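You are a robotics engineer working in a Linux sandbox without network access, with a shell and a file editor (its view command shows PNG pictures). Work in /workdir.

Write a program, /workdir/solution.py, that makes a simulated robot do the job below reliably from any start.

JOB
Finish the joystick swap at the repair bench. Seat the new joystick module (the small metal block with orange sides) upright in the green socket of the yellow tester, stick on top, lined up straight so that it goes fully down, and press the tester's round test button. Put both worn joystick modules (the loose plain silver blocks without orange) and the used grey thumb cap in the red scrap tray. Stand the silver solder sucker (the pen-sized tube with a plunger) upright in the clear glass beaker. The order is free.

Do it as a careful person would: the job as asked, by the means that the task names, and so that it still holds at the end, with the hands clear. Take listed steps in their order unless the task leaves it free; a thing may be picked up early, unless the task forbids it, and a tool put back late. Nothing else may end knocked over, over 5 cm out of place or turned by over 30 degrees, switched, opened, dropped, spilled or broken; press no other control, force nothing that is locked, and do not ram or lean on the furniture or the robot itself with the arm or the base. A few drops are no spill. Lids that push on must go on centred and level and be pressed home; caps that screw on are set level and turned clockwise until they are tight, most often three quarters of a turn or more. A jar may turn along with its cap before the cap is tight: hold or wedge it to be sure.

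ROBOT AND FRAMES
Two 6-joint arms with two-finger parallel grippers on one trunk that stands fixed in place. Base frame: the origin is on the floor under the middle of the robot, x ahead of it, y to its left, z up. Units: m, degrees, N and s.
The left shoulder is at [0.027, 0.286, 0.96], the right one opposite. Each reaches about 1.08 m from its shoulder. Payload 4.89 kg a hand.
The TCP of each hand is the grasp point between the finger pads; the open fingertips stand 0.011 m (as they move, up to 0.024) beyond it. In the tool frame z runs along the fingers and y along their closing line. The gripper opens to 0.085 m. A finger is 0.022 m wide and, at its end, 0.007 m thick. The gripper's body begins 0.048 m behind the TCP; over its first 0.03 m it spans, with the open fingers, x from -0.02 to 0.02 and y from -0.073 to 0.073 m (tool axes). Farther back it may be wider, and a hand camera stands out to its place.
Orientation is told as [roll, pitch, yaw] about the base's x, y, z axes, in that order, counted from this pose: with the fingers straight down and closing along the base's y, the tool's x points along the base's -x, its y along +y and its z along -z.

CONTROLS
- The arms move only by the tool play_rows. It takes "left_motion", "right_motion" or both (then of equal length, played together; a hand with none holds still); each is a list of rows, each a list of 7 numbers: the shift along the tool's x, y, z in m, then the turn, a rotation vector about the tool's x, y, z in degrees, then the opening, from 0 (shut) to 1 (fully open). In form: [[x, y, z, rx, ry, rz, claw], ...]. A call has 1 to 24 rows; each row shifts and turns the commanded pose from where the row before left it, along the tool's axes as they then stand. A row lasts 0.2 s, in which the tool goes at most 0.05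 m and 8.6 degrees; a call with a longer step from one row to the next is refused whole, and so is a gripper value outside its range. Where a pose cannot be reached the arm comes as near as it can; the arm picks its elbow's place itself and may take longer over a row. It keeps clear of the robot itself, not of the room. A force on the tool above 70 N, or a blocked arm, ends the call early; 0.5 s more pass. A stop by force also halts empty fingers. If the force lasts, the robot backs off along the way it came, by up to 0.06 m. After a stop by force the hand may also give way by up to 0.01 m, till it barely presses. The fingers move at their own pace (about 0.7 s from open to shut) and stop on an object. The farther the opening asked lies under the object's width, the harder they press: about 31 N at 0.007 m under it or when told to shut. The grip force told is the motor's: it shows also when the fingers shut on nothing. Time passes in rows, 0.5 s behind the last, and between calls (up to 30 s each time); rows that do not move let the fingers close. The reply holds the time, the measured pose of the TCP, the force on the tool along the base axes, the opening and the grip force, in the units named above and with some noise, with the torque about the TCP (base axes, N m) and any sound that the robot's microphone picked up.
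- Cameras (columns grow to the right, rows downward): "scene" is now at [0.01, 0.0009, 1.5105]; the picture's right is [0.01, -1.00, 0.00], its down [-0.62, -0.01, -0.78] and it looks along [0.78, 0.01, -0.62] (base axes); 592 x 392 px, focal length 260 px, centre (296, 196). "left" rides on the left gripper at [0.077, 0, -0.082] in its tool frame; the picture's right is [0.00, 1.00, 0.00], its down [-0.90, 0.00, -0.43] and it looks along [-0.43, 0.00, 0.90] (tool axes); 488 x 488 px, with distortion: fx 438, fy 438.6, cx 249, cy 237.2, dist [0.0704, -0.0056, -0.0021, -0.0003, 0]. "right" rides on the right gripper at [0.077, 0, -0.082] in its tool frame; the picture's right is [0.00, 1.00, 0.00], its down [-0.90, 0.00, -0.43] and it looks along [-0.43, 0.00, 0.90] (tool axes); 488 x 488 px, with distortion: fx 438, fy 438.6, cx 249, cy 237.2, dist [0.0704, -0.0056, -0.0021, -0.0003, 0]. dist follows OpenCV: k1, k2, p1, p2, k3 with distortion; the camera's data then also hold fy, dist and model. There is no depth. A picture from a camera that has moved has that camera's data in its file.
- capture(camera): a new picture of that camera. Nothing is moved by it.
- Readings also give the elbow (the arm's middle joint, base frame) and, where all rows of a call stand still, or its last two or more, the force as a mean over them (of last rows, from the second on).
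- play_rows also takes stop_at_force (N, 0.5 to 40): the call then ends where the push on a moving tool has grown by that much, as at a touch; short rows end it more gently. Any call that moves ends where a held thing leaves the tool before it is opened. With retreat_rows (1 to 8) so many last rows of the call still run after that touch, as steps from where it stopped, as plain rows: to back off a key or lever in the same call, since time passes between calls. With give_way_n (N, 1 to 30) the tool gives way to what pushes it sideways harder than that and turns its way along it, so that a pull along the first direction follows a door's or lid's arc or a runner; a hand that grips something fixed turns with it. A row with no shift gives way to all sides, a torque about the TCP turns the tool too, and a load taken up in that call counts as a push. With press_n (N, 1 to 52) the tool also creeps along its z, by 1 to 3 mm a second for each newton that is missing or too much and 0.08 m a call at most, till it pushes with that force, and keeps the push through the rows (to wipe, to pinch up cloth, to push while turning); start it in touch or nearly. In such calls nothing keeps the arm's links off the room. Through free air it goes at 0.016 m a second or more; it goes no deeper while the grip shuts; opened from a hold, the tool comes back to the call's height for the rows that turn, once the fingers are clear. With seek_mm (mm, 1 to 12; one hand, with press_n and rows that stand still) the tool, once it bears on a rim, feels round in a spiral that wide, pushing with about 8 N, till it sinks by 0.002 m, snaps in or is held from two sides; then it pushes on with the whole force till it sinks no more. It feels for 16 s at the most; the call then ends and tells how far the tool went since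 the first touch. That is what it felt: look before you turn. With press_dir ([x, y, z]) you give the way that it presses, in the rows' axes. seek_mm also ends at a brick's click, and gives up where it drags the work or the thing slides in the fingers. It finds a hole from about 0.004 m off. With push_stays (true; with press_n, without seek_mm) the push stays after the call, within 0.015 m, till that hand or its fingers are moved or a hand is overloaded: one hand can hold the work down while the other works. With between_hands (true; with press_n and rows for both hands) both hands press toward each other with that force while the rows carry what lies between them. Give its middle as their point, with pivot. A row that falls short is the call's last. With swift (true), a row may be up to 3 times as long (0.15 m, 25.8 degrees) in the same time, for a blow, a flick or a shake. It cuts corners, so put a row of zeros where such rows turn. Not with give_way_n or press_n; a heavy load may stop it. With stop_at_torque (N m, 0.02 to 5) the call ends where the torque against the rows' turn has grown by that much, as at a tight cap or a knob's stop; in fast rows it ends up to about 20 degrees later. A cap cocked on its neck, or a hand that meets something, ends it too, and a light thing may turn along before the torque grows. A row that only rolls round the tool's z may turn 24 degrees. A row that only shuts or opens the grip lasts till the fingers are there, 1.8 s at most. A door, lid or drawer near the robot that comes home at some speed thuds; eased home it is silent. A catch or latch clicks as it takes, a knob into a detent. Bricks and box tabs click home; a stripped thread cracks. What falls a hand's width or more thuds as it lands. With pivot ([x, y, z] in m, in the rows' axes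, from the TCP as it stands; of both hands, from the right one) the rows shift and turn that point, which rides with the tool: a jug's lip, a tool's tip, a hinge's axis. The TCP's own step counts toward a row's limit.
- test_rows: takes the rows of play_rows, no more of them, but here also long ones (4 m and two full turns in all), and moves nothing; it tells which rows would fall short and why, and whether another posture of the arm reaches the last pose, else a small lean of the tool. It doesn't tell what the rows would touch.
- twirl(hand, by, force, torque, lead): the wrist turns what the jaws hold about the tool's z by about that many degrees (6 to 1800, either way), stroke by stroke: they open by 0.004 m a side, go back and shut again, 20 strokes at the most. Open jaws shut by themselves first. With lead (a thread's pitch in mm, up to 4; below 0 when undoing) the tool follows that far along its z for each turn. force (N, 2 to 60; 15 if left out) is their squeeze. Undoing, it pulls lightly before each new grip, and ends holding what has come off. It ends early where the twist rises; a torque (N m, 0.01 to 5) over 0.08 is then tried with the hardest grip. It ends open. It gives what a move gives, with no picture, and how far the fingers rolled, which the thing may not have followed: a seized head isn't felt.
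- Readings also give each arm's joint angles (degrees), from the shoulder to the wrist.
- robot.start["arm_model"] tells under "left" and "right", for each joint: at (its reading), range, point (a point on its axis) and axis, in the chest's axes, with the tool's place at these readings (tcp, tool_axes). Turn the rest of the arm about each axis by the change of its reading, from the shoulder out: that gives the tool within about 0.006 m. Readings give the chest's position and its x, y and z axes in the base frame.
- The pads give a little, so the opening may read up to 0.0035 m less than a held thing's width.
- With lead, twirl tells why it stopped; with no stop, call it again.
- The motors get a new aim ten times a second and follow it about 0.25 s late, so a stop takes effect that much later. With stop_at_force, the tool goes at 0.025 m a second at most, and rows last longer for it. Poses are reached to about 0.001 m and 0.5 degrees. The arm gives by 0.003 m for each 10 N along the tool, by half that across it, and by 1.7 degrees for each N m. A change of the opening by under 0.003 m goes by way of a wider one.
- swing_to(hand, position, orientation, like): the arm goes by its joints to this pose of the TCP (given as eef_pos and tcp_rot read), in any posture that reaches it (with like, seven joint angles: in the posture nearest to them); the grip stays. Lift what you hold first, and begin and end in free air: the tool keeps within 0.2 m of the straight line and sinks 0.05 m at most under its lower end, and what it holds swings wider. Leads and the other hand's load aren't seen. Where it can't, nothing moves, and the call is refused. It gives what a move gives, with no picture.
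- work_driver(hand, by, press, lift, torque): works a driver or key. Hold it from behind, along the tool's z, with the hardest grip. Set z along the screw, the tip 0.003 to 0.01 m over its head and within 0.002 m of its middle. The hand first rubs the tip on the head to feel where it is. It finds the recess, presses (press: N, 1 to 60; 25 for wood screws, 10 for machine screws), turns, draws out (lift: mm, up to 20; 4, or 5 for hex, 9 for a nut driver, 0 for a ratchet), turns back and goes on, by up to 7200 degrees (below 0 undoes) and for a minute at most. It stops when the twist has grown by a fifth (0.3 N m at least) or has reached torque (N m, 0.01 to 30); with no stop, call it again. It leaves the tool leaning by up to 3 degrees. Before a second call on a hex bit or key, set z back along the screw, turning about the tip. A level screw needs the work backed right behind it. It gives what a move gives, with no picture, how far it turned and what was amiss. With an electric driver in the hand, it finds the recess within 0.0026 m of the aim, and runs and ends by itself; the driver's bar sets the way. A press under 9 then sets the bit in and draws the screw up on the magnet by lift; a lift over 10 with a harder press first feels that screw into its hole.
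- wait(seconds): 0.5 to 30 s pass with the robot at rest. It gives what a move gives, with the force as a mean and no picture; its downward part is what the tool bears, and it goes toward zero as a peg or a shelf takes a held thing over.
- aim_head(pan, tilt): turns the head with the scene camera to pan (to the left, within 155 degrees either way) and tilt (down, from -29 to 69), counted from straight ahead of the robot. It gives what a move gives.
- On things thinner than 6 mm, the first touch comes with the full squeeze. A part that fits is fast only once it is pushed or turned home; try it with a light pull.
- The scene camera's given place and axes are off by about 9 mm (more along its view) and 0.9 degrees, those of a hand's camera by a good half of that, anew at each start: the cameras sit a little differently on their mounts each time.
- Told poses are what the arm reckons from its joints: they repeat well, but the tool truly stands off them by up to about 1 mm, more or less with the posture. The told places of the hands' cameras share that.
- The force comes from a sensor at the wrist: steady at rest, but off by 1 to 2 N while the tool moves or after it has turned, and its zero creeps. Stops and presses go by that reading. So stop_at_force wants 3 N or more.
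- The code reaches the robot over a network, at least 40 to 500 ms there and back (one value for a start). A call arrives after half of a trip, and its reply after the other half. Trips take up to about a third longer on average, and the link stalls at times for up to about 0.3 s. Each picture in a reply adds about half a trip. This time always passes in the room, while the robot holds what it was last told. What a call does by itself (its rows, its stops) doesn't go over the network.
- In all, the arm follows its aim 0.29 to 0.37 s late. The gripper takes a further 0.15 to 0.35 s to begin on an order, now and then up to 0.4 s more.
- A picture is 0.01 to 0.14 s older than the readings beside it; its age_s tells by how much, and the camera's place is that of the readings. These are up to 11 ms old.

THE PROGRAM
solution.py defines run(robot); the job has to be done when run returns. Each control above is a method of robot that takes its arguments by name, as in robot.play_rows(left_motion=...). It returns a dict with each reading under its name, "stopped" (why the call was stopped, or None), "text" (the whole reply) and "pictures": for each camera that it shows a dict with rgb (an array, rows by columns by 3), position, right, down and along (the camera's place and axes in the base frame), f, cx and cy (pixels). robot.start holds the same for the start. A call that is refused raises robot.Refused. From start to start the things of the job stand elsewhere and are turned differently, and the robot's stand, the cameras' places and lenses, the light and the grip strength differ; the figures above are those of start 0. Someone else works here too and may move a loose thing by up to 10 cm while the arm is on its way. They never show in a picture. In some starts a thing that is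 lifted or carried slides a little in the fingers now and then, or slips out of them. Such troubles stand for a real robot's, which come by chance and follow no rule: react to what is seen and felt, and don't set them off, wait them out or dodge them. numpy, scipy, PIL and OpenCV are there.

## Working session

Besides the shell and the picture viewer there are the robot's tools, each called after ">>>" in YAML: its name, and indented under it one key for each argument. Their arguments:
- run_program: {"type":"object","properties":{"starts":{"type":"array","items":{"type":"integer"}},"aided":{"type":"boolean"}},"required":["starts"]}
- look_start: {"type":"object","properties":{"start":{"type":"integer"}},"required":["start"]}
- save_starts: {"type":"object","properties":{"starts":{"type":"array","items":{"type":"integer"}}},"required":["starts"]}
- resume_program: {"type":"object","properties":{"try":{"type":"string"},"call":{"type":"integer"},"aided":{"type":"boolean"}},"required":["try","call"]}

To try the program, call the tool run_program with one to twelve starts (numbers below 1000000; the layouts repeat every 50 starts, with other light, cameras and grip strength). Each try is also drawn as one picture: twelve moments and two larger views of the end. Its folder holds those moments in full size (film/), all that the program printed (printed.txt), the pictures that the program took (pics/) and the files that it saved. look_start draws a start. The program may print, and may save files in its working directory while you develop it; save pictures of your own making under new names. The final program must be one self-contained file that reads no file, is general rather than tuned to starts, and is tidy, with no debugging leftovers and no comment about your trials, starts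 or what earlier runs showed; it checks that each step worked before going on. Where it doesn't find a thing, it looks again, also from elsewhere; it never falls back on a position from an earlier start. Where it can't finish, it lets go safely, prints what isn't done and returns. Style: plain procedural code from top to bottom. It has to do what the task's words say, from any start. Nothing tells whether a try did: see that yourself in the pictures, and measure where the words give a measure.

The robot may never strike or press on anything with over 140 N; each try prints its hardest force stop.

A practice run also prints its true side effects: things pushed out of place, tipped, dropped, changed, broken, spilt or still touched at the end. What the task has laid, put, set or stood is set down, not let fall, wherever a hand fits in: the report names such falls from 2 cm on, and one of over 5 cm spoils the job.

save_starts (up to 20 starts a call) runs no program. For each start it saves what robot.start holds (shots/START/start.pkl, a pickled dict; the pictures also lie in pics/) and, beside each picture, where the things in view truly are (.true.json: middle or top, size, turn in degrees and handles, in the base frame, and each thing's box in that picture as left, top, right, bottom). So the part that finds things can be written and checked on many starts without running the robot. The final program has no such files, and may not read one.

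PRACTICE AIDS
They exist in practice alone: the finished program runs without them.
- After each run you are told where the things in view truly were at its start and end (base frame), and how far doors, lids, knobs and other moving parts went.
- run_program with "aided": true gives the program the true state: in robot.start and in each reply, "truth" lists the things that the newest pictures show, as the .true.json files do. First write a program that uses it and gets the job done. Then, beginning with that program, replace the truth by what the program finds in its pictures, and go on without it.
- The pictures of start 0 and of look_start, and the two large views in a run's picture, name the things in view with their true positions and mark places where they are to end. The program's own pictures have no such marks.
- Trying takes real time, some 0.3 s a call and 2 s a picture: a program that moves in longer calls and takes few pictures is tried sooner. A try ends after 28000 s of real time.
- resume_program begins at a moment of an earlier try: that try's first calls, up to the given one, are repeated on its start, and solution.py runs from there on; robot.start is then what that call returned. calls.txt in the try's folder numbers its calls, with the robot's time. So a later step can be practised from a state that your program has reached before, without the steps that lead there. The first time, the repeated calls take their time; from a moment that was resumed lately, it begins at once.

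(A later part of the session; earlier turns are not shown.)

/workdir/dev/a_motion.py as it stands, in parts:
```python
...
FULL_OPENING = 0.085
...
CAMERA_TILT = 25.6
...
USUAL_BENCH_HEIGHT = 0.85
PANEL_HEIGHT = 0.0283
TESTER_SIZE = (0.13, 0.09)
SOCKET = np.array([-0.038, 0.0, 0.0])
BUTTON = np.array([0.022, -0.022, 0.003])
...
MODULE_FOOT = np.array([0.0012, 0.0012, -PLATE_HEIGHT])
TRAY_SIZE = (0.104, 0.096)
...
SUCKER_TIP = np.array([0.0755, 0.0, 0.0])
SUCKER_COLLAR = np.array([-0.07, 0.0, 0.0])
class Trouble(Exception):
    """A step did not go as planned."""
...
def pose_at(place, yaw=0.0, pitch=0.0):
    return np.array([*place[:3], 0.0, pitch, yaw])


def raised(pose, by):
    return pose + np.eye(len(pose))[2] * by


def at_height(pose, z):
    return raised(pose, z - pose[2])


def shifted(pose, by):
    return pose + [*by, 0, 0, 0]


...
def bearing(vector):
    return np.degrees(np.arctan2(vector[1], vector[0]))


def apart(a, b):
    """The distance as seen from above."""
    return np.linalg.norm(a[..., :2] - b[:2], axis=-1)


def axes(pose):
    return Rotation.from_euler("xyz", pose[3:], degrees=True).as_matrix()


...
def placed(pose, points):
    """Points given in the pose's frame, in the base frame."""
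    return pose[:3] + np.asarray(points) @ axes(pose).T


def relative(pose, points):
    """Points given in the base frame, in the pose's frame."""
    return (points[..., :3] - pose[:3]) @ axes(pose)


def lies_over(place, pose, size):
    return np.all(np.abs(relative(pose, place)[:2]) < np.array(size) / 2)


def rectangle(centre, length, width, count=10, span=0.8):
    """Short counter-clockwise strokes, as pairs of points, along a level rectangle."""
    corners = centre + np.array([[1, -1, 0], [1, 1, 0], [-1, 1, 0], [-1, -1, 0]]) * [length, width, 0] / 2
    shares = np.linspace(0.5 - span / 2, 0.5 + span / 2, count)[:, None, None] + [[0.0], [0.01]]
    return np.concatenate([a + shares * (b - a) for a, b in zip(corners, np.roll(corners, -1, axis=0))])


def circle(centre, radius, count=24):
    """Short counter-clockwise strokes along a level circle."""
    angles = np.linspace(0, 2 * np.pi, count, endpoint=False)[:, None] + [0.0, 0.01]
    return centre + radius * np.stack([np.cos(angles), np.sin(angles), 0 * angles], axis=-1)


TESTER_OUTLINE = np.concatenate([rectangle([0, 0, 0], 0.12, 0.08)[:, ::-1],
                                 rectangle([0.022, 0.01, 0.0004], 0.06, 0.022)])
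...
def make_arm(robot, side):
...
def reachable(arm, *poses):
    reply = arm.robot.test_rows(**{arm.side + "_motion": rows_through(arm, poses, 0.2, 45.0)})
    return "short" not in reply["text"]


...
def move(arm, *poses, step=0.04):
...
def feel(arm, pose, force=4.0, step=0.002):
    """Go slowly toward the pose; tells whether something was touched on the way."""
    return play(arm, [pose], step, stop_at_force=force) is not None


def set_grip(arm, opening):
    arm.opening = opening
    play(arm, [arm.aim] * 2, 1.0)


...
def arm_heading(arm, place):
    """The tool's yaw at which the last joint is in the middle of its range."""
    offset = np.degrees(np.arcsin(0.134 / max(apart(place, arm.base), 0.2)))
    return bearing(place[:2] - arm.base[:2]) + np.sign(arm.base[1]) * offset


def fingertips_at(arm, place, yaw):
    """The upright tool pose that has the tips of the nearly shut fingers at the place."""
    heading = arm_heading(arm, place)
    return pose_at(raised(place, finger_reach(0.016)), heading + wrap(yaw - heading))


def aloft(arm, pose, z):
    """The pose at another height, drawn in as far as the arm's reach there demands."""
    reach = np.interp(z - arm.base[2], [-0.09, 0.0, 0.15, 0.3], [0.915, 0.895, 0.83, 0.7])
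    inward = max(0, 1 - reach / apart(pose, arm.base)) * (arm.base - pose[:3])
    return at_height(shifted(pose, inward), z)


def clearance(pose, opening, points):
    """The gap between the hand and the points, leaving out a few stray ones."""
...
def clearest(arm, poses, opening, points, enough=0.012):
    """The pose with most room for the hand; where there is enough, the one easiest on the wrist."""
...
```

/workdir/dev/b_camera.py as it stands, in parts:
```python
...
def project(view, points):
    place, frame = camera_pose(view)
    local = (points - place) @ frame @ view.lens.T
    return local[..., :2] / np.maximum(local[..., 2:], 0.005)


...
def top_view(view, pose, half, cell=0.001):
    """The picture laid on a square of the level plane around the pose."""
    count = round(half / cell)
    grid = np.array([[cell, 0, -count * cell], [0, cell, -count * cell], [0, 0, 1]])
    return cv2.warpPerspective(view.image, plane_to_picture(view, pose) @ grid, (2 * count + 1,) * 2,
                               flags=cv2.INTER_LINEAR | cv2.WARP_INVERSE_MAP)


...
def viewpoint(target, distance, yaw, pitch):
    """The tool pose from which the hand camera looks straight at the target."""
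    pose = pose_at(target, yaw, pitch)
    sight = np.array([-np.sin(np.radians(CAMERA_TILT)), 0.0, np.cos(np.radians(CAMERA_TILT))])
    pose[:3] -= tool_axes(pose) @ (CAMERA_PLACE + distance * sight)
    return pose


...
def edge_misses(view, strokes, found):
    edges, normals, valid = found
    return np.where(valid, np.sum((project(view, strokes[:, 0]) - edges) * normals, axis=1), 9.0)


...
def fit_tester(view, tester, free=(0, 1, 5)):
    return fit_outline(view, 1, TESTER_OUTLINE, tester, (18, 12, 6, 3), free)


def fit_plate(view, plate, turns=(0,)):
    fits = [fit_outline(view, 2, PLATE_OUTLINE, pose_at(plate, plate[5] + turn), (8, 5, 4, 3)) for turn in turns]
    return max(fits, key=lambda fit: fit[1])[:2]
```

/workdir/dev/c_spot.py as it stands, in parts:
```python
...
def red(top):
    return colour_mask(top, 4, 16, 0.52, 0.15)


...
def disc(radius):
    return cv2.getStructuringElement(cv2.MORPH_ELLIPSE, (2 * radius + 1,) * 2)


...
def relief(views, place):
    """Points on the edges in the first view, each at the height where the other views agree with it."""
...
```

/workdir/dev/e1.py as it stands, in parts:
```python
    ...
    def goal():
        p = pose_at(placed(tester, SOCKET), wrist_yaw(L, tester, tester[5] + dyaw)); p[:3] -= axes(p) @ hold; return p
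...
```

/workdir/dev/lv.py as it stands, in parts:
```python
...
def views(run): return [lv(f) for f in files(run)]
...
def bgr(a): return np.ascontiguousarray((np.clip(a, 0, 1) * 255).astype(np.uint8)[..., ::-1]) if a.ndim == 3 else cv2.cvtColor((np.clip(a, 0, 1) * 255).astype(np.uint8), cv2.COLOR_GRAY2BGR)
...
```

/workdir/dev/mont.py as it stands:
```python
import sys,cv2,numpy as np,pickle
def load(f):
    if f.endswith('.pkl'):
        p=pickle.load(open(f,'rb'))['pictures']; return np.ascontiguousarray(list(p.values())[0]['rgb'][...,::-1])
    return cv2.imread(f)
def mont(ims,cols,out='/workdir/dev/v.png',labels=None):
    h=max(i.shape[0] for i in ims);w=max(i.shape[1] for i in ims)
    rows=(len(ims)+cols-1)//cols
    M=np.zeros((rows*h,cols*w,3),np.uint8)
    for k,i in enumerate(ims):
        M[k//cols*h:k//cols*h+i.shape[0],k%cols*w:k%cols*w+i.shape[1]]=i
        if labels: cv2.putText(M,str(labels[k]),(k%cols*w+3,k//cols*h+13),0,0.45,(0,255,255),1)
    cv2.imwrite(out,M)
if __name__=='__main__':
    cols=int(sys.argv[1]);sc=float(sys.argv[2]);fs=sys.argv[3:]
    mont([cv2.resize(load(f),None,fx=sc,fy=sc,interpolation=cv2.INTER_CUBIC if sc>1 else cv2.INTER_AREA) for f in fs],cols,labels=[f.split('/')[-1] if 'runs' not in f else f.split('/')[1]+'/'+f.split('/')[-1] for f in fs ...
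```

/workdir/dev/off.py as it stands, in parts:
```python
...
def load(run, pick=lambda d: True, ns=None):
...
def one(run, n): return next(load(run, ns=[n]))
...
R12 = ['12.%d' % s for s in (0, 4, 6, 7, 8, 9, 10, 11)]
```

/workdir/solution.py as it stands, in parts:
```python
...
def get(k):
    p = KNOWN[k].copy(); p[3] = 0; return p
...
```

View /workdir/dev/v.png

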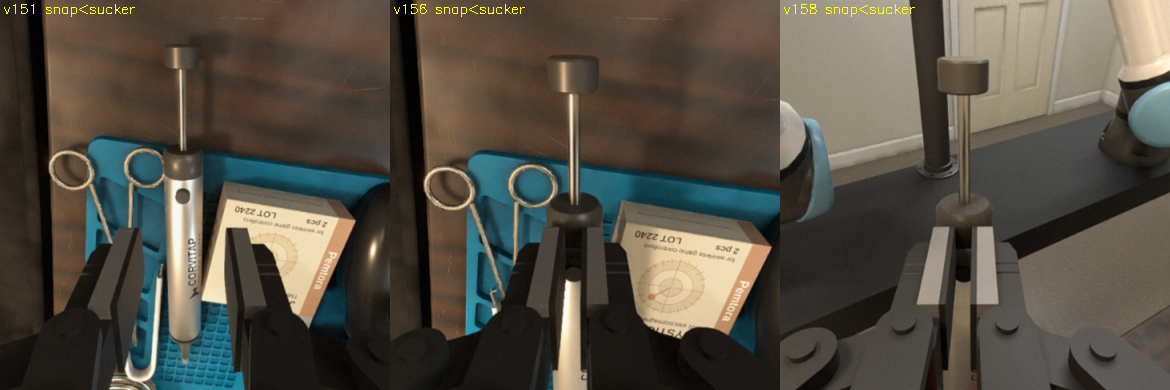

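```bash
cd /workdir/dev && cat > d_job.py <<'E'
SPOTTERS = {"tester": spot_tester, "tray": spot_tray, "beaker": spot_beaker, "new module": spot_module,
            "worn module": spot_worn, "thumb cap": spot_cap, "solder sucker": spot_sucker}


# ---------------------------------------------------------------- looking round

def rise(bench, arm):
    """Lift the hand above the things on the bench."""
    if arm.aim[2] < bench.height + 0.15:
        move(arm, aloft(arm, arm.aim, bench.height + 0.16))


def park(bench, arm):
    rest = pose_at(arm.base + [0.29, 0.1 * np.sign(arm.base[1]), 0.24])
    if apart(arm.aim, rest) > 0.02:
        rise(bench, arm)
        move(arm, rest)


def take_arm(bench, *places):
    """The arm that is better placed for all the places, with the other one out of its way."""
    nearer, other = sorted(bench.arms, key=lambda arm: max(apart(place, arm.base) for place in places))
    park(bench, other)
    return nearer


def look_from(bench, arm, pose):
    rise(bench, arm)
    arm.opening = FULL_OPENING
    move(arm, pose)
    return capture(arm)


def overhead(bench, arm, place):
    """The pose for looking straight down; far away the hand turns round, which saves reach."""
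    turn = np.interp(apart(place, arm.base), [0.55, 0.85], [0, 150]) * np.sign(arm.base[1])
    return viewpoint(at_height(place, bench.height), 0.32, arm_heading(arm, place) - turn, CAMERA_TILT)


def look_down(bench, place):
    arm = take_arm(bench, place)
    return look_from(bench, arm, overhead(bench, arm, place))


def look_around(bench, view, place):
    """The relief around a place, from the overhead view just taken and three more beside it."""
    middle = view.arm.aim
    others = [look_from(bench, view.arm, shifted(middle, axes(pose_at(place, middle[5])) @ step))
              for step in circle([0, 0, 0], -0.04, 3)[:, 0]]
    return relief([view, *others], pose_at(at_height(place, bench.height)))


def survey(bench):
    """Take pictures of the bench within reach, from other places each time."""
    ahead, aside, yaw = [(0, 0, 0), (-0.05, 0.09, 25), (0.03, -0.09, -25)][bench.surveys % 3]
    bench.surveys += 1
    bench.views = []
    for x, y in [(0.42, 0.22), (0.64, 0.22), (0.82, 0.12), (0.42, 0.0), (0.42, -0.18),
                 (0.64, 0.0), (0.64, -0.18), (0.82, -0.15)]:
        place = pose_at([x + ahead, y + aside, bench.height])
        pose = viewpoint(place, 0.38, yaw, 20 if x < 0.7 else 0)
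        bench.views.append((look_from(bench, take_arm(bench, place), pose), place))


def finds_in(bench, name, view, place):
    """What may be the thing, best first: within reach, and not part of the tester or in the tray."""
    finds = []
    for find in SPOTTERS[name](view, pose_at(at_height(place, bench.height)), 0.23):
        taken = any(lies_over(find.pose, bench.poses[other], size) and other != name
                    for other, size in [("tester", TESTER_SIZE), ("tray", TRAY_SIZE)] if other in bench.poses)
        if find.score > 0.85 and not taken and min(apart(find.pose, arm.base) for arm in bench.arms) < 0.93:
            finds.append(find)
    return sorted(finds, key=lambda find: -find.score)


def leads_to(bench, name):
    """Places to look for a thing: where it was last, then what the pictures and new surveys suggest."""
    if name in bench.poses:
        yield bench.poses[name]
    for search in range(4):
        if search or not bench.views:
            survey(bench)
        finds = [find for view, place in bench.views for find in finds_in(bench, name, view, place)]
        for _ in range(4):
            if finds:
                best = max(finds, key=lambda find: find.score)
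                finds = [find for find in finds if apart(find.pose, best.pose) > 0.04]
                yield best.pose


def locate(bench, name):
    """Find a thing and measure it from right above; returns its pose and that view."""
    for place in leads_to(bench, name):
        for _ in range(3):
            view = look_down(bench, place)
            finds = finds_in(bench, name, view, place)
            if not finds:
                break
            if finds[0].score >= 1 and apart(finds[0].pose, place) < 0.015:
                bench.poses[name] = finds[0].pose
                return finds[0].pose, view
            place = finds[0].pose
    raise Trouble(f"the {name} is nowhere to be seen")


def calibrate(bench, arm):
    """Work out how a hand camera sits on its mount, and the bench's height, from views of the tester."""
    tester = bench.poses["tester"]
    seen = []
    for turn, pitch, distance in [(0, 20, 0.29), (-75, -5, 0.25), (0, -15, 0.27), (75, -5, 0.25), (140, 15, 0.26)]:
        view = look_from(bench, arm, viewpoint(tester, distance, arm_heading(arm, tester) + turn, pitch))
        _, share, found = fit_tester(view, tester, free=(0, 1, 2, 5))
        if share > 0.6:
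            seen.append((view, found))
    if len(seen) < 4:
        raise Trouble("the tester's panel cannot be made out")
    units = np.diag([0.001, 0.001, 0.001, 1.0, 1.0, 1.0])[[0, 1, 2, 5]]

    def misses(guess):
        arm.mount = guess[:6] / 1000
        strokes = placed(tester + guess[6:] @ units, TESTER_OUTLINE)
        return np.concatenate([edge_misses(view, strokes, found) for view, found in seen])

    fit = least_squares(misses, np.zeros(10), loss="soft_l1", f_scale=0.5)
    if np.mean(np.abs(misses(fit.x)) < 1.0) < 0.6:
        arm.mount = np.zeros(6)
        raise Trouble("the views of the tester do not agree")
    bench.poses["tester"] = tester + fit.x[6:] @ units
    bench.height = bench.poses["tester"][2] - PANEL_HEIGHT


def get_bearings(bench):
    locate(bench, "tester")
    for arm, other in (bench.arms[::-1], bench.arms):
        park(bench, other)
        calibrate(bench, arm)
    locate(bench, "beaker")
    locate(bench, "tray")


# ---------------------------------------------------------------- handling

def obstacles(bench, clutter=()):
    """Points on the upper edges of the tester, the tray, the beaker and any given clutter."""
    return np.concatenate([
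        placed(bench.poses["tester"], rectangle([0, 0, 0], *TESTER_SIZE, 60, 1.0)[:, 0]),
        placed(bench.poses["tester"], circle(raised(SOCKET, 0.015), 0.016, 40)[:, 0]),
        placed(bench.poses["tray"], rectangle([0, 0, 0], *TRAY_SIZE, 50, 1.0)[:, 0]),
        placed(bench.poses["beaker"], circle([0, 0, 0.003], 0.041, 120)[:, 0]),
        np.reshape(clutter, (-1, 3))[::3]])


def hover(bench, arm, pose, opening):
    """Bring the empty hand over the things on the bench and down to the pose."""
    rise(bench, arm)
    arm.opening = opening
    move(arm, aloft(arm, pose, bench.height + 0.16), pose)
    if np.linalg.norm((arm.pose - pose)[:3]) > 0.003:
        raise Trouble("the place is out of reach")


def grip(arm, name, opening, widths):
    """Shut the fingers where they stand, and check that they hold something of a fitting width."""
    set_grip(arm, 0.0)
    if not widths[0] < arm.width < widths[1]:
        set_grip(arm, opening)
        raise Trouble(f"the fingers did not get hold of the {name}")
    arm.load = SimpleNamespace(name=name, origin=arm.aim, opening=opening)


def carry(bench, arm, goal, points):
    """Take a small held thing to the goal, no higher than what lies along the way demands."""
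    points = points[points[:, 2] > bench.height + 0.03]
    way = np.linspace(arm.aim, goal, 30)
    lowest = max(arm.load.origin[2] + 0.045, goal[2])
    for z in np.arange(lowest, lowest + 0.1, 0.01):
        if all(clearance(at_height(pose, z - 0.012), arm.width, points) > 0.012 for pose in way[3:-3]):
            break
    move(arm, aloft(arm, arm.aim, z), aloft(arm, goal, z), goal, step=0.025)


def release(arm, retreat=0.05):
    """Open the fingers and draw them back along their length."""
    opening, arm.load = arm.load.opening, None
    set_grip(arm, opening)
    move(arm, shifted(arm.aim, axes(arm.aim)[:, 2] * retreat), step=0.015)


def recover(bench):
    """Put back what a hand still holds, note where something was lost, and lift the hands clear."""
    for arm in sorted(bench.arms, key=lambda arm: arm.load is not None):
        if arm.load and arm.width < 0.002:
            bench.poses[arm.load.name], arm.load = arm.pose, None
        if arm.load:
            origin = arm.load.origin
            z = bench.height + 0.16 + 0.12 * abs(np.sin(np.radians(arm.aim[4])))
            move(arm, aloft(arm, arm.aim, z), aloft(arm, origin, z), raised(origin, 0.04), step=0.025)
            feel(arm, raised(origin, -0.002), force=3.0)
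            release(arm)
        park(bench, arm)


# ---------------------------------------------------------------- the steps of the job

def pick_up_module(bench):
    """Grip the new module by its upper half; returns the arm and the module's pose."""
    module, view = locate(bench, "new module")
    points = look_around(bench, view, module)
    points = obstacles(bench, points[apart(points, module) > 0.018])
    arm = take_arm(bench, module, bench.poses["tester"])
    opening, hold = 0.026, [0.0, MODULE_FOOT[1], -0.0055]
    grasps = [fingertips_at(arm, placed(module, hold), module[5] + turn) for turn in (0, 180)]
    grasp = clearest(arm, grasps, opening, points)
    turn = grasp[5] - module[5]
    hover(bench, arm, raised(grasp, 0.035), opening)
    module, share = fit_plate(capture(arm), module, turns=(0, -12, 12))
    if share < 0.5:
        raise Trouble("the new module is not standing where it was seen")
    grasp = fingertips_at(arm, placed(module, hold), module[5] + turn)
    move(arm, raised(grasp, 0.025))
    if feel(arm, grasp):
        raise Trouble("something is in the way of the fingers")
    grip(arm, "new module", opening, (0.012, 0.018))
    return arm, module, points


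def seat_module(bench):
    arm, module, points = pick_up_module(bench)
    plate, turn = relative(arm.pose, module), arm.pose[5] - module[5]
    tester = bench.poses["tester"]
    seated = fingertips_at(arm, tester, tester[5] + turn)
    seated[:3] = placed(tester, SOCKET - MODULE_FOOT) - axes(seated) @ plate
    carry(bench, arm, raised(seated, 0.025), points)
    feel(arm, raised(seated, 0.01))
    for _ in range(5):
        view = capture(arm)
        tester, tester_share, _ = fit_tester(view, tester)
        module, module_share = fit_plate(view, pose_at(placed(arm.pose, plate), arm.pose[5] - turn))
        if tester_share < 0.25 or module_share < 0.4:
            raise Trouble("the held module and the socket cannot be made out")
        miss = placed(tester, SOCKET) - placed(module, MODULE_FOOT)
        move(arm, arm.aim + [*miss[:2], 0, 0, 0, 0])
        feel(arm, at_height(arm.aim, seated[2] - 0.004), step=0.001)
        if arm.pose[2] - seated[2] < 0.002:
            release(arm)
            break
        move(arm, at_height(arm.aim, seated[2] + 0.01))
    else:
        raise Trouble("the module does not go into the socket")
    view = capture(arm)
    tester = bench.poses["tester"] = fit_tester(view, tester)[0]
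    home = pose_at(placed(tester, SOCKET - MODULE_FOOT), tester[5])
    module, share = fit_plate(view, home)
    if share < 0.4 or apart(module, home) > 0.002:
        raise Trouble("the module does not sit right in the socket")


def press_button(bench):
    tester, view = locate(bench, "tester")
    tester = bench.poses["tester"] = fit_tester(view, tester)[0]
    arm = view.arm
    presses = [fingertips_at(arm, placed(tester, BUTTON), yaw) for yaw in range(0, 360, 30)]
    press = clearest(arm, presses, 0.0, obstacles(bench))
    hover(bench, arm, raised(press, 0.012), 0.0)
    feel(arm, raised(press, -0.007), force=8.0, step=0.001)
    clicked = "click" in arm.text
    move(arm, raised(press, 0.05))
    if not clicked:
        raise Trouble("the test button did not click")


def look_into_tray(bench):
    """The tray's pose, and a map of its floor in mm that is true where something lies."""
    tray, view = locate(bench, "tray")
    top = top_view(view, at_height(tray, bench.height + 0.012), 0.047)
    return tray, ndimage.binary_opening(~red(top), disc(2))[4:-4]


def scrap(bench, name):
    tray, before = look_into_tray(bench)
    thing, view = locate(bench, name)
    points = look_around(bench, view, thing)
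    heights = points[apart(points, thing) < 0.011, 2] - bench.height
    if len(heights) < 40 or not 0.006 < np.median(heights) < 0.032:
        raise Trouble(f"what looked like the {name} has another shape")
    points = obstacles(bench, points[apart(points, thing) > 0.018])
    arm = take_arm(bench, thing, tray)
    opening = 0.032
    hold = at_height(thing, bench.height + max(np.percentile(heights, 70) - 0.01, 0.003))
    grasps = [fingertips_at(arm, hold, thing[5] + turn) for turn in range(0, 360, 15 if name == "thumb cap" else 90)]
    grasp = clearest(arm, grasps, opening, points)
    hover(bench, arm, raised(grasp, 0.04), opening)
    if feel(arm, grasp) and arm.pose[2] - grasp[2] > 0.004:
        raise Trouble("something is in the way of the fingers")
    grip(arm, name, opening, (0.008, 0.027))

    slot = min((-27, 27, 0), key=lambda x: before[18:-18, 47 + x - 12:47 + x + 13].sum() // 30)
    floor = at_height(placed(tray, [slot / 1000, 0, 0]), hold[2])
    drops = [fingertips_at(arm, floor, tray[5] + turn) for turn in (0, 180)]
    drop = clearest(arm, drops, opening, obstacles(bench))
    carry(bench, arm, raised(drop, 0.045), points)
    feel(arm, raised(drop, -0.008), force=3.0)
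    if arm.pose[2] - drop[2] > 0.025:
        raise Trouble("something is in the way in the tray")
    release(arm)
    if look_into_tray(bench)[1].sum() < before.sum() + 100:
        raise Trouble(f"the {name} is not in the tray")
    del bench.poses[name]


def stand_sucker(bench):
    beaker, _ = locate(bench, "beaker")
    sucker, view = locate(bench, "solder sucker")
    arm = take_arm(bench, sucker, beaker)
    opening = 0.029
    grasp = fingertips_at(arm, at_height(placed(sucker, SUCKER_COLLAR), bench.height + 0.002), sucker[5])
    hover(bench, arm, raised(grasp, 0.04), opening)
    feel(arm, grasp)
    if arm.pose[2] - grasp[2] > 0.009:
        raise Trouble("something is in the way of the fingers")
    move(arm, raised(arm.aim, 0.0015))
    grip(arm, "solder sucker", opening, (0.016, 0.024))
    tip = relative(arm.pose, placed(sucker, SUCKER_TIP))
    move(arm, raised(arm.aim, 0.05), step=0.01)
    capture(arm)
    move(arm, aloft(arm, arm.aim, bench.height + 0.2), step=0.025)

    side = np.sign(arm.base[1])
    for turn in (60, 80, 40, 100, 20, 120, 0):
        stand = pose_at(at_height(beaker, bench.height + 0.004), bearing(beaker[:3] - arm.base) + side * turn, 80)
        stand = shifted(stand, -axes(stand) @ tip)
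        if reachable(arm, raised(stand, 0.12), stand, shifted(stand, axes(stand)[:, 2] * 0.1)):
            break
    else:
        raise Trouble("the beaker is out of reach")
    watcher = next(other for other in bench.arms if other is not arm)
    look_from(bench, watcher, viewpoint(raised(beaker, 0.03), 0.36, stand[5] + side * 90, -20))
    move(arm, raised(stand, 0.12), step=0.025)
    capture(watcher)
    feel(arm, raised(stand, -0.02), force=3.0, step=0.003)
    if arm.pose[2] - stand[2] > 0.03:
        raise Trouble("the sucker does not go into the beaker")
    capture(watcher)
    park(bench, watcher)
    arm.load.opening = 0.06
    set_grip(arm, 0.026)
    release(arm, retreat=0.1)
    move(arm, raised(arm.aim, 0.1))
    look_down(bench, beaker)


def attempt(bench, step, *details):
    """Try a step a few times; tells whether it worked."""
    for _ in range(4):
        try:
            step(bench, *details)
            return True
        except (Trouble, bench.robot.Refused) as trouble:
            print("Trouble:", trouble)
        for _ in range(3):
            try:
                recover(bench)
                break
            except (Trouble, bench.robot.Refused) as trouble:
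                print("Trouble:", trouble)
    return False


def run(robot):
    bench = SimpleNamespace(robot=robot, arms=[make_arm(robot, "right"), make_arm(robot, "left")],
                            height=USUAL_BENCH_HEIGHT, poses={}, views=[], surveys=0)
    if not attempt(bench, get_bearings):
        print("Not done: the whole job, since the tester, the tray and the beaker could not all be made out.")
        return
    undone = []
    if not attempt(bench, seat_module):
        undone.append("seating and testing the new module")
    elif not attempt(bench, press_button):
        undone.append("pressing the test button")
    for name in ("thumb cap", "worn module", "worn module"):
        if not attempt(bench, scrap, name):
            undone.append(f"putting a {name} in the scrap tray")
    if not attempt(bench, stand_sucker):
        undone.append("standing the solder sucker in the beaker")
    attempt(bench, recover)
    print("Not done: " + "; ".join(undone) + "." if undone else "The job is done.")
E
cat > dbg.py <<'E'

import pickle as _pk, sys as _sys, time as _time
_NAMES = ['new joystick module', 'used thumb cap', 'solder sucker', 'water beaker', 'scrap tray', 'stick drift tester', 'worn joystick module']
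class Spy:
    def __init__(s, robot):
        s._r = robot; s.start = robot.start; s.Refused = robot.Refused; s.n = 0; s.last = robot.start; s.truth = robot.start.get('truth'); s.log = open('log.txt', 'w'); s.known = {}
    def __getattr__(s, name):
        def call(**kw):
            r = getattr(s._r, name)(**kw); s.n += 1
            s.truth = r.get('truth'); s.reply = r
            if 'clock' in r:
                s.last = r
                h = 'left' if 'left_motion' in kw else 'right'
                extra = [l for l in r['text'].split('\n') if l.startswith('heard')]
                print(s.n, name, r['clock'], h, len(kw.get(h + '_motion', [])), kw.get('stop_at_force', ''), r[h + '_eef_pos'], r[h + '_tcp_rot'], 'F', r[h + '_ft_force'], 'w', r[h + '_gripper_width'], extra or '', 'q', r[h + '_joint angles'], r['stopped'] or '', file=s.log, flush=True)
            elif name == 'test_rows':
                print(s.n, name, r['text'], file=s.log, flush=True)
            return r
        return call
_capture = capture
def capture(arm):
    v = _capture(arm); s = arm.robot; p = s.reply['pictures'][arm.side]
    d = dict(picture=p, rgb=p['rgb'], arm=dict(side=arm.side, mount=arm.mount.copy()), truth=s.truth, width=arm.width, tool=arm.pose)
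    f = _sys._getframe(1); st = []
    while f and f.f_code.co_name not in ('run', 'attempt'):
        if f.f_code.co_name != 'traced': st.append(f.f_code.co_name)
        if 'name' in f.f_locals and f.f_code.co_name != 'traced': d['label'] = f.f_locals['name']
        f = f.f_back
    d['stack'] = st
    _pk.dump(d, open('v%03d.pkl' % s.n, 'wb')); print(s.n, 'capture', arm.side, st, file=s.log, flush=True)
    for t in s.truth or []:
        if t['name'] in _NAMES and 'centre' in t:
            k = t['name'] + (str(t['size'][0]) if 'worn' in t['name'] else ''); c = np.array(t['centre'])
            if k not in s.known or np.linalg.norm(s.known[k] - c) > 0.003: print('TRUTH', k, c, t['yaw'], t['tilt'], *(('inhand', relative(arm.pose, c)) if arm.load else ()), file=s.log); s.known[k] = c
    return v
def _brief(x):
    if isinstance(x, (tuple, list)): return '(' + ' '.join(_brief(y) for y in x[:3]) + ')'
    if isinstance(x, np.ndarray): return str(x.round(4)) if x.size <= 6 else '.'
    if isinstance(x, SimpleNamespace): return _brief((x.pose, x.score)) if hasattr(x, 'score') else '.'
    return '%.4g' % x if isinstance(x, (float, np.floating)) else getattr(x, '__name__', str(x))
def _trace(fname, log):
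    g = globals()[fname]
    def traced(*a, **k):
        r = g(*a, **k)
        more = _brief(float(clearance(r, a[2], a[3]))) if fname == 'clearest' else (a[1].mount * 1000, a[0].poses['tester']) if fname == 'calibrate' else int(r[1].sum()) if fname == 'look_into_tray' else ''
        print('>', fname, *[_brief(x) for x in a if isinstance(x, str) or callable(x)], '->', _brief(r), more, file=log, flush=True); return r
    traced.__name__ = fname
    globals()[fname] = traced
_run = run
def run(robot):
    np.set_printoptions(precision=4, suppress=True, linewidth=200)
    spy = Spy(robot); out = _sys.stdout; t0 = _time.time()
    for f in ['finds_in', 'locate', 'calibrate', 'clearest', 'fit_plate', 'fit_tester', 'attempt', 'look_into_tray'] + _MORE:
        if f in globals(): _trace(f, spy.log)
    class Tee:
        def write(s, t): spy.log.write(t); out.write(t)
        def flush(s): spy.log.flush()
    _sys.stdout = Tee()
    try: _run(spy)
    finally: _sys.stdout = out; print('real', _time.time() - t0, _time.process_time(), file=spy.log, flush=True)
_MORE = []
E
cat > mk.sh <<'E'
#!/bin/bash
cd /workdir/dev; cat a_motion.py b_camera.py c_spot.py d_job.py > final.py
if [ "$1" = final ]; then cp final.py ../solution.py; else cat final.py dbg.py $1 > ../solution.py; fi
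python3 -m pyflakes final.py 2>/dev/null; python3 -c "import ast;ast.parse(open('/workdir/solution.py').read())"; wc -l final.py
E
chmod +x mk.sh; ./mk.sh; python3 -c "
import pickle;d=pickle.load(open('/workdir/shots/0/start.pkl','rb'));print(d['arm_model']['right']['point'][0], 'text' in d)"
```

```text
929 final.py
[0.06, -0.42, 0.0] True
```

>>> run_program:
  starts: [5,7,12,35]
  aided: true

```text
start 5: the program ran to its end; ended at 396 s after 183 calls; force stops 0; side effects: none; picture: runs/013_start5/film.png
truly, at the start (base frame, m): new joystick module middle [0.427, -0.056, 0.861], turned -92.0 degrees; tester socket top [0.47, 0.158, 0.878], turned -90.0 degrees; drift tester test button middle [0.448, 0.098, 0.88], slid to -0.0 (shut 0.0, open 0.002); worn joystick module middle [0.812, -0.149, 0.866], turned -114.0 degrees; scrap tray top [0.563, -0.21, 0.852], turned 0.0 degrees; worn joystick module middle [0.618, -0.082, 0.857], turned -90.0 degrees; used thumb cap middle [0.37, -0.02, 0.859], turned 170.0 degrees; solder sucker middle [0.758, -0.183, 0.865], turned -82.0 degrees; water beaker middle [0.532, -0.036, 0.897], turned -177.0 degrees; stick drift tester middle [0.47, 0.12, 0.867], turned -90.0 degrees; scrap tray middle [0.563, -0.21, 0.867], turned 0.0 degrees; solder sucker plunger middle [0.648, -0.199, 0.865], slid to -0.0 (shut 0.0, open 0.036)
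truly, at the end (base frame, m): new joystick module middle [0.47, 0.158, 0.889], turned -90.0 degrees; tester socket top [0.47, 0.158, 0.878], turned -90.0 degrees; drift tester test button middle [0.448, 0.098, 0.88], slid to -0.0 (shut 0.0, open 0.002); worn joystick module middle [0.538, -0.21, 0.863], turned 179.0 degrees; scrap tray top [0.563, -0.21, 0.852], turned 0.0 degrees; used thumb cap middle [0.591, -0.211, 0.861], turned 140.0 degrees; solder sucker middle [0.523, -0.032, 0.921], turned -105.0 degrees; water beaker middle [0.532, -0.036, 0.897], turned -177.0 degrees; board brush middle [0.595, 0.6, 0.867], turned -10.0 degrees
truly, parts that move: drift tester test button slides from 0 (shut) to 2 (open) mm: -0 at the start, -0 to 1.3 on the way, -0 at the end; solder sucker plunger slides from 0 (shut) to 36 (open) mm: -0 at the start, -0 to -0 on the way, -0 at the end; tweezers leg turns from 0 (shut) to 4 (open) degrees: -0 at the start, -0 to -0 on the way, -0 at the end; long jaw clamp screw turns from 0 (shut) to 720 (open) degrees: 1.3 at the start, 1.3 to 1.3 on the way, 1.3 at the end; holder cradle turns from 0 (shut) to 40 (open) degrees: -0 at the start, -0 to -0 on the way, -0 at the end; long holder jaw slides from 0 (shut) to 8 (open) mm: 0 at the start, 0 to 0 on the way, 0 at the end; forceps arm turns from 0 (shut) to 32 (open) degrees: 0 at the start, 0 to 0 on the way, -0 at the end; short jaw clamp screw turns from 0 (shut) to 63 (open) degrees: 1.5 at the start, 1.5 to 1.5 on the way, 1.5 at the end
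The job is done.

start 7: the program ran to its end; ended at 457 s after 208 calls; force stops 0; side effects: none; picture: runs/013_start7/film.png
truly, at the start (base frame, m): new joystick module middle [0.502, -0.015, 0.861], turned -36.0 degrees; tester socket top [0.47, 0.208, 0.878], turned -90.0 degrees; drift tester test button middle [0.448, 0.148, 0.88], slid to -0.0 (shut 0.0, open 0.002); worn joystick module middle [0.812, -0.099, 0.866], turned -114.0 degrees; scrap tray top [0.578, -0.141, 0.852], turned 76.0 degrees; worn joystick module middle [0.618, -0.032, 0.857], turned -90.0 degrees; used thumb cap middle [0.401, 0.265, 0.859], turned -27.0 degrees; solder sucker middle [0.758, -0.133, 0.865], turned -82.0 degrees; water beaker middle [0.347, -0.061, 0.897], turned 37.0 degrees; stick drift tester middle [0.47, 0.17, 0.867], turned -90.0 degrees; tweezers middle [0.641, 0.182, 0.853], turned -90.0 degrees; tweezers leg middle [0.646, 0.18, 0.853], turned to -0.0 degrees (shut 0.0, open 4.0); pry tool middle [0.666, 0.195, 0.852], turned -94.0 degrees; scrap tray middle [0.578, -0.141, 0.867], turned 76.0 degrees; solder sucker plunger middle [0.648, -0.149, 0.865], slid to -0.0 (shut 0.0, open 0.036); controller chassis middle [0.783, 0.05, 0.928], turned -90.0 degrees
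truly, at the end (base frame, m): new joystick module middle [0.47, 0.208, 0.889], turned -91.0 degrees; tester socket top [0.47, 0.208, 0.878], turned -90.0 degrees; worn joystick module middle [0.586, -0.114, 0.863], turned -105.0 degrees; scrap tray top [0.578, -0.141, 0.852], turned 76.0 degrees; worn joystick module middle [0.579, -0.143, 0.859], turned -15.0 degrees; used thumb cap middle [0.574, -0.165, 0.861], turned -141.0 degrees; solder sucker middle [0.341, -0.056, 0.921], turned -99.0 degrees; water beaker middle [0.347, -0.061, 0.897], turned 37.0 degrees; board brush middle [0.595, 0.65, 0.867], turned -10.0 degrees
truly, parts that move: drift tester test button slides from 0 (shut) to 2 (open) mm: -0 at the start, -0 to 1.3 on the way, -0 at the end; tweezers leg turns from 0 (shut) to 4 (open) degrees: -0 at the start, -0 to -0 on the way, -0 at the end; solder sucker plunger slides from 0 (shut) to 36 (open) mm: -0 at the start, -0 to -0 on the way, -0 at the end; long jaw clamp screw turns from 0 (shut) to 720 (open) degrees: 1.3 at the start, 1.3 to 1.3 on the way, 1.3 at the end; holder cradle turns from 0 (shut) to 40 (open) degrees: -0 at the start, -0 to -0 on the way, -0 at the end; short holder jaw slides from 0 (shut) to 1 (open) mm: 0 at the start, 0 to 0 on the way, 0 at the end; short jaw clamp screw turns from 0 (shut) to 63 (open) degrees: 1.5 at the start, 1.5 to 1.5 on the way, 1.5 at the end; long holder jaw slides from 0 (shut) to 8 (open) mm: 0 at the start, 0 to 0 on the way, 0 at the end
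Trouble: the fingers did not get hold of the thumb cap
The job is done.

start 12: the program ran to its end; ended at 357 s after 185 calls; force stops 0; side effects: none; picture: runs/013_start12/film.png
truly, at the start (base frame, m): new joystick module middle [0.486, -0.075, 0.861], turned 49.0 degrees; tester socket top [0.57, 0.158, 0.878], turned -90.0 degrees; drift tester test button middle [0.548, 0.098, 0.88], slid to -0.0 (shut 0.0, open 0.002); worn joystick module middle [0.912, -0.149, 0.866], turned -114.0 degrees; scrap tray top [0.584, -0.079, 0.852], turned -104.0 degrees; worn joystick module middle [0.718, -0.082, 0.857], turned -90.0 degrees; used thumb cap middle [0.436, 0.024, 0.859], turned 60.0 degrees; solder sucker middle [0.858, -0.183, 0.865], turned -82.0 degrees; water beaker middle [0.486, -0.221, 0.897], turned 42.0 degrees; stick drift tester middle [0.57, 0.12, 0.867], turned -90.0 degrees; scrap tray middle [0.584, -0.079, 0.867], turned -104.0 degrees; tweezers middle [0.741, 0.132, 0.853], turned -90.0 degrees; tweezers leg middle [0.746, 0.13, 0.853], turned to -0.0 degrees (shut 0.0, open 4.0); pry tool middle [0.766, 0.145, 0.852], turned -94.0 degrees; solder sucker plunger middle [0.748, -0.199, 0.865], slid to -0.0 (shut 0.0, open 0.036); solder sucker release button middle [0.803, -0.191, 0.876], slid to -0.0 (shut 0.0, open 0.002)
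truly, at the end (base frame, m): tester socket top [0.57, 0.158, 0.878], turned -90.0 degrees; scrap tray top [0.584, -0.079, 0.852], turned -104.0 degrees; used thumb cap middle [0.58, -0.106, 0.861], turned 129.0 degrees; solder sucker middle [0.482, -0.215, 0.922], turned -125.0 degrees; water beaker middle [0.486, -0.221, 0.897], turned 42.0 degrees; solder sucker plunger middle [0.439, -0.184, 1.02], slid to -0.0 (shut 0.0, open 0.036)
truly, parts that move: drift tester test button slides from 0 (shut) to 2 (open) mm: -0 at the start, -0 to 1.4 on the way, -0 at the end; tweezers leg turns from 0 (shut) to 4 (open) degrees: -0 at the start, -0 to -0 on the way, -0 at the end; solder sucker plunger slides from 0 (shut) to 36 (open) mm: -0 at the start, -0 to -0 on the way, -0 at the end; solder sucker release button slides from 0 (shut) to 2 (open) mm: -0 at the start, -0 to -0 on the way, -0 at the end; long jaw clamp screw turns from 0 (shut) to 720 (open) degrees: 1.3 at the start, 1.3 to 1.3 on the way, 1.3 at the end; holder cradle turns from 0 (shut) to 40 (open) degrees: -0 at the start, -0 to -0 on the way, -0 at the end; forceps arm turns from 0 (shut) to 32 (open) degrees: 0 at the start, 0 to 0 on the way, 0 at the end; short jaw clamp screw turns from 0 (shut) to 63 (open) degrees: 1.5 at the start, 1.5 to 1.5 on the way, 1.5 at the end
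The job is done.

start 35: the program ran to its end; ended at 606 s after 268 calls; force stops 0; side effects: none; picture: runs/013_start35/film.png
truly, at the start (base frame, m): new joystick module middle [0.588, 0.022, 0.861], turned 159.0 degrees; tester socket top [0.47, 0.208, 0.878], turned -90.0 degrees; drift tester test button middle [0.448, 0.148, 0.88], slid to -0.0 (shut 0.0, open 0.002); worn joystick module middle [0.812, -0.099, 0.866], turned -114.0 degrees; scrap tray top [0.517, -0.101, 0.852], turned -63.0 degrees; worn joystick module middle [0.618, -0.032, 0.857], turned -90.0 degrees; used thumb cap middle [0.331, 0.016, 0.859], turned 82.0 degrees; solder sucker middle [0.758, -0.133, 0.865], turned -82.0 degrees; water beaker middle [0.353, 0.13, 0.897], turned 143.0 degrees; stick drift tester middle [0.47, 0.17, 0.867], turned -90.0 degrees; tweezers middle [0.641, 0.182, 0.853], turned -90.0 degrees; tweezers leg middle [0.646, 0.18, 0.853], turned to -0.0 degrees (shut 0.0, open 4.0); pry tool middle [0.666, 0.195, 0.852], turned -94.0 degrees; scrap tray middle [0.517, -0.101, 0.867], turned -63.0 degrees; controller chassis middle [0.783, 0.05, 0.928], turned -90.0 degrees; solder sucker plunger middle [0.648, -0.149, 0.865], slid to -0.0 (shut 0.0, open 0.036)
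truly, at the end (base frame, m): new joystick module middle [0.47, 0.207, 0.889], turned -91.0 degrees; tester socket top [0.47, 0.208, 0.878], turned -90.0 degrees; drift tester test button middle [0.448, 0.148, 0.88], slid to -0.0 (shut 0.0, open 0.002); scrap tray top [0.517, -0.101, 0.852], turned -63.0 degrees; used thumb cap middle [0.529, -0.124, 0.861], turned -19.0 degrees; solder sucker middle [0.344, 0.132, 0.921], turned -110.0 degrees; water beaker middle [0.353, 0.13, 0.897], turned 143.0 degrees; solder sucker plunger middle [0.292, 0.143, 1.019], slid to -0.0 (shut 0.0, open 0.036); board brush middle [0.595, 0.65, 0.867], turned -10.0 degrees; solder sucker release button middle [0.328, 0.134, 0.976], slid to -0.0 (shut 0.0, open 0.002)
truly, parts that move: drift tester test button slides from 0 (shut) to 2 (open) mm: -0 at the start, -0 to 1.4 on the way, -0 at the end; tweezers leg turns from 0 (shut) to 4 (open) degrees: -0 at the start, -0 to -0 on the way, -0 at the end; solder sucker plunger slides from 0 (shut) to 36 (open) mm: -0 at the start, -0 to -0 on the way, -0 at the end; long jaw clamp screw turns from 0 (shut) to 720 (open) degrees: 1.3 at the start, 1.3 to 1.3 on the way, 1.3 at the end; holder cradle turns from 0 (shut) to 40 (open) degrees: -0 at the start, -0 to -0 on the way, -0 at the end; short jaw clamp screw turns from 0 (shut) to 63 (open) degrees: 1.5 at the start, 1.5 to 1.5 on the way, 1.5 at the end; long holder jaw slides from 0 (shut) to 8 (open) mm: 0 at the start, 0 to 0 on the way, 0 at the end; solder sucker release button slides from 0 (shut) to 2 (open) mm: -0 at the start, -0 to -0 on the way, -0 at the end
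Trouble: the held module and the socket cannot be made out
Trouble: the held module and the socket cannot be made out
Trouble: the fingers did not get hold of the thumb cap
The job is done.
```

```bash
cd /workdir/dev; cat > lg.sh <<'E'
#!/bin/bash
# lg.sh RUN.START pattern
r=$(printf %03d ${1%.*}); grep -hE "$2" /workdir/runs/${r}_start${1#*.}/log.txt | sed -E 's/ q \[[^]]*\]//; s/ +/ /g; s/\[ /[/g; s/ 0\. 0\. / /' | cut -c1-${3:-130}
E
chmod +x lg.sh; ./lg.sh 13.35 "^(> (fit_|clearest|attempt|look_into|locate (new|thumb))|Trouble|TRUTH (new|used)|real)|capture.*\['seat"; grep -h real ../runs/013*/log.txt
```

```text
TRUTH used thumb cap [0.331 0.016 0.859] 82.0 0
TRUTH new joystick module [0.588 0.022 0.861] 159.0 0
> fit_tester -> ([0.4683 0.1749 0.8907 269.7427] 1 (. . .)) 
> fit_tester -> ([0.473 0.1772 0.888 269.8111] 1 (. . .)) 
> fit_tester -> ([0.4625 0.1764 0.8872 269.7961] 1 (. . .)) 
> fit_tester -> ([0.4627 0.1668 0.8887 269.836 ] 1 (. . .)) 
> fit_tester -> ([0.468 0.1661 0.8897 269.7926] 1 (. . .)) 
> fit_tester -> ([0.4677 0.1764 0.8799 269.3526] 1 (. . .)) 
> fit_tester -> ([0.4757 0.1736 0.8805 269.237 ] 1 (. . .)) 
> fit_tester -> ([0.4673 0.1754 0.8811 269.5173] 1 (. . .)) 
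> fit_tester -> ([0.4631 0.1687 0.8803 269.3393] 1 (. . .)) 
> fit_tester -> ([0.4674 0.1628 0.8797 269.2703] 1 (. . .)) 
> attempt get_bearings -> True 
> locate new module -> ([0.586 0.0234 0.8643 -202.4601] .) 
> clearest -> [0.5856 0.0223 0.8828 -22.4601] 0.02086
> fit_plate -> ([0.5888 0.0234 0.8643 -199.8165] 0.8594) 
69 capture left ['seat_module']
TRUTH new joystick module [0.47 0.208 0.9 ] -90.0 0 inhand [-0.0005 0.0002 -0.0219]
> fit_tester -> ([0.4694 0.1708 0.8786 269.9117] 0.525 (. . .)) 
> fit_plate -> ([0.4688 0.2106 0.9027 -89.8924] 0.4844) 
73 capture left ['seat_module']
> fit_tester -> ([0.4693 0.1708 0.8786 269.9393] 0.525 (. . .)) 
> fit_plate -> ([0.4682 0.2073 0.9031 -91.1296] 0.2656) 
Trouble: the held module and the socket cannot be made out
TRUTH new joystick module [0.588 0.022 0.861] 160.0 0
> locate new module -> ([0.5857 0.0236 0.8643 -201.169 ] .) 
> clearest -> [0.5853 0.0225 0.8828 -21.169 ] 0.02039
> fit_plate -> ([0.5886 0.0229 0.8643 -199.3176] 0.8906) 
100 capture left ['seat_module']
TRUTH new joystick module [0.471 0.207 0.899] -90.0 0 inhand [-0.0005 -0.0001 -0.0231]
> fit_tester -> ([0.4693 0.171 0.8786 269.9218] 0.525 (. . .)) 
> fit_plate -> ([0.4695 0.2074 0.9029 -91.2633] 0.2656) 
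Trouble: the held module and the socket cannot be made out
TRUTH new joystick module [0.588 0.021 0.861] 160.0 0
> locate new module -> ([0.5861 0.0224 0.8643 -200.6185] .) 
> clearest -> [0.5856 0.0213 0.8828 -20.6185] 0.02086
> fit_plate -> ([0.5886 0.022 0.8643 -199.1298] 0.8594) 
127 capture left ['seat_module']
TRUTH new joystick module [0.47 0.208 0.9 ] -91.0 1 inhand [-0.0012 -0. -0.022 ]
> fit_tester -> ([0.4694 0.1708 0.8786 269.8184] 0.4625 (. . .)) 
> fit_plate -> ([0.4686 0.2109 0.9029 -90.6465] 0.4844) 
132 capture left ['seat_module']
TRUTH new joystick module [0.47 0.207 0.889] -91.0 0
> fit_tester -> ([0.4692 0.1706 0.8786 269.906 ] 0.6 (. . .)) 
> fit_plate -> ([0.4682 0.2091 0.8926 269.1701] 0.9688) 
> attempt seat_module -> True 
> fit_tester -> ([0.4694 0.1707 0.8786 269.8029] 1 (. . .)) 
> clearest -> [0.4473 0.1487 0.9056 -0. ] 0.01194
> attempt press_button -> True 
> look_into_tray -> ([0.5176 -0.1017 0.8843 116.5651] .) 0
> locate thumb cap -> ([0.331 0.017 0.8693 0. ] .) 
> clearest -> [0.331 0.017 0.8823 45. ] 0.01242
Trouble: the fingers did not get hold of the thumb cap
TRUTH used thumb cap [0.35 -0.079 0.859] 75.0 0
> look_into_tray -> ([0.5174 -0.1018 0.8843 116.5651] .) 0
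> locate thumb cap -> ([0.35 -0.079 0.8693 0. ] .) 
> clearest -> [0.35 -0.079 0.8838 30. ] 0.02821
> clearest -> [0.5294 -0.126 0.8838 -63.4349] 0.01142
TRUTH used thumb cap [0.529 -0.124 0.861] -19.0 0
> look_into_tray -> ([0.5174 -0.1018 0.8843 116.5651] .) 384
> attempt scrap thumb cap -> True 
> look_into_tray -> ([0.5176 -0.1017 0.8843 116.5651] .) 377
> clearest -> [0.8118 -0.1008 0.8898 63.3274] -0.0005045
> clearest -> [0.5055 -0.0776 0.8898 -63.4349] 0.014
> look_into_tray -> ([0.5173 -0.1016 0.8843 116.5651] .) 699
> attempt scrap worn module -> True 
> look_into_tray -> ([0.5175 -0.1015 0.8843 116.5651] .) 697
> clearest -> [0.6175 -0.0325 0.8778 0.8434] 0.02217
> clearest -> [0.5175 -0.1015 0.8778 -63.4349] 0.005416
> look_into_tray -> ([0.5176 -0.1017 0.8843 116.5651] .) 990
> attempt scrap worn module -> True 
> attempt stand_sucker -> True 
> attempt recover -> True 
real 420.41310715675354 45.526826685
real 262.3213531970978 32.47959247
real 420.41310715675354 45.526826685
real 301.1930694580078 32.128266614
real 327.2924165725708 39.139994903
```

```bash
cd /workdir/dev && for s in 5 7 12; do ./lg.sh 13.$s "^> (fit_plate|clearest -> .0.[89])"; done; python3 - <<'E'
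from off import *
ims=[];L=[]
V=[one('13.35',n) for n in (69,73,100,127)]
for r in ['13.5','13.7','13.12']+R12+['10.2','10.3','10.5']:
    V.append(next(load(r,lambda d:any('seat' in s for s in d['stack']) and d['width']<0.02)))
for v in V:
    c=project(v,placed(v.arm.pose,[0,0,-0.0187])).astype(int)
    ims.append(cv2.resize(bgr(v.image[c[1]-50:c[1]+37,c[0]-43:c[0]+44,:3]),None,fx=3,fy=3,interpolation=cv2.INTER_CUBIC)); L.append(v.tag+v.arm.side[0]+' %d'%v.arm.pose[5])
mont(ims,6,labels=L)
E
```

```text
> fit_plate -> ([0.4263 -0.0546 0.8635 -91.2986] 0.9219) 
> fit_plate -> ([0.4706 0.1584 0.9023 -90.2911] 0.4219) 
> fit_plate -> ([0.4687 0.1597 0.8918 270.4069] 0.8906) 
> fit_plate -> ([0.4999 -0.015 0.8649 -35.6748] 0.875) 
> fit_plate -> ([0.4694 0.2105 0.903 -90.3965] 0.5156) 
> fit_plate -> ([0.4692 0.2085 0.8932 269.114 ] 0.8906) 
> fit_plate -> ([0.4855 -0.0785 0.8647 -311.9924] 0.7969) 
> fit_plate -> ([0.5686 0.1566 0.9026 -449.452 ] 0.4219) 
> fit_plate -> ([0.5678 0.1588 0.893 270.8814] 0.9062) 
```

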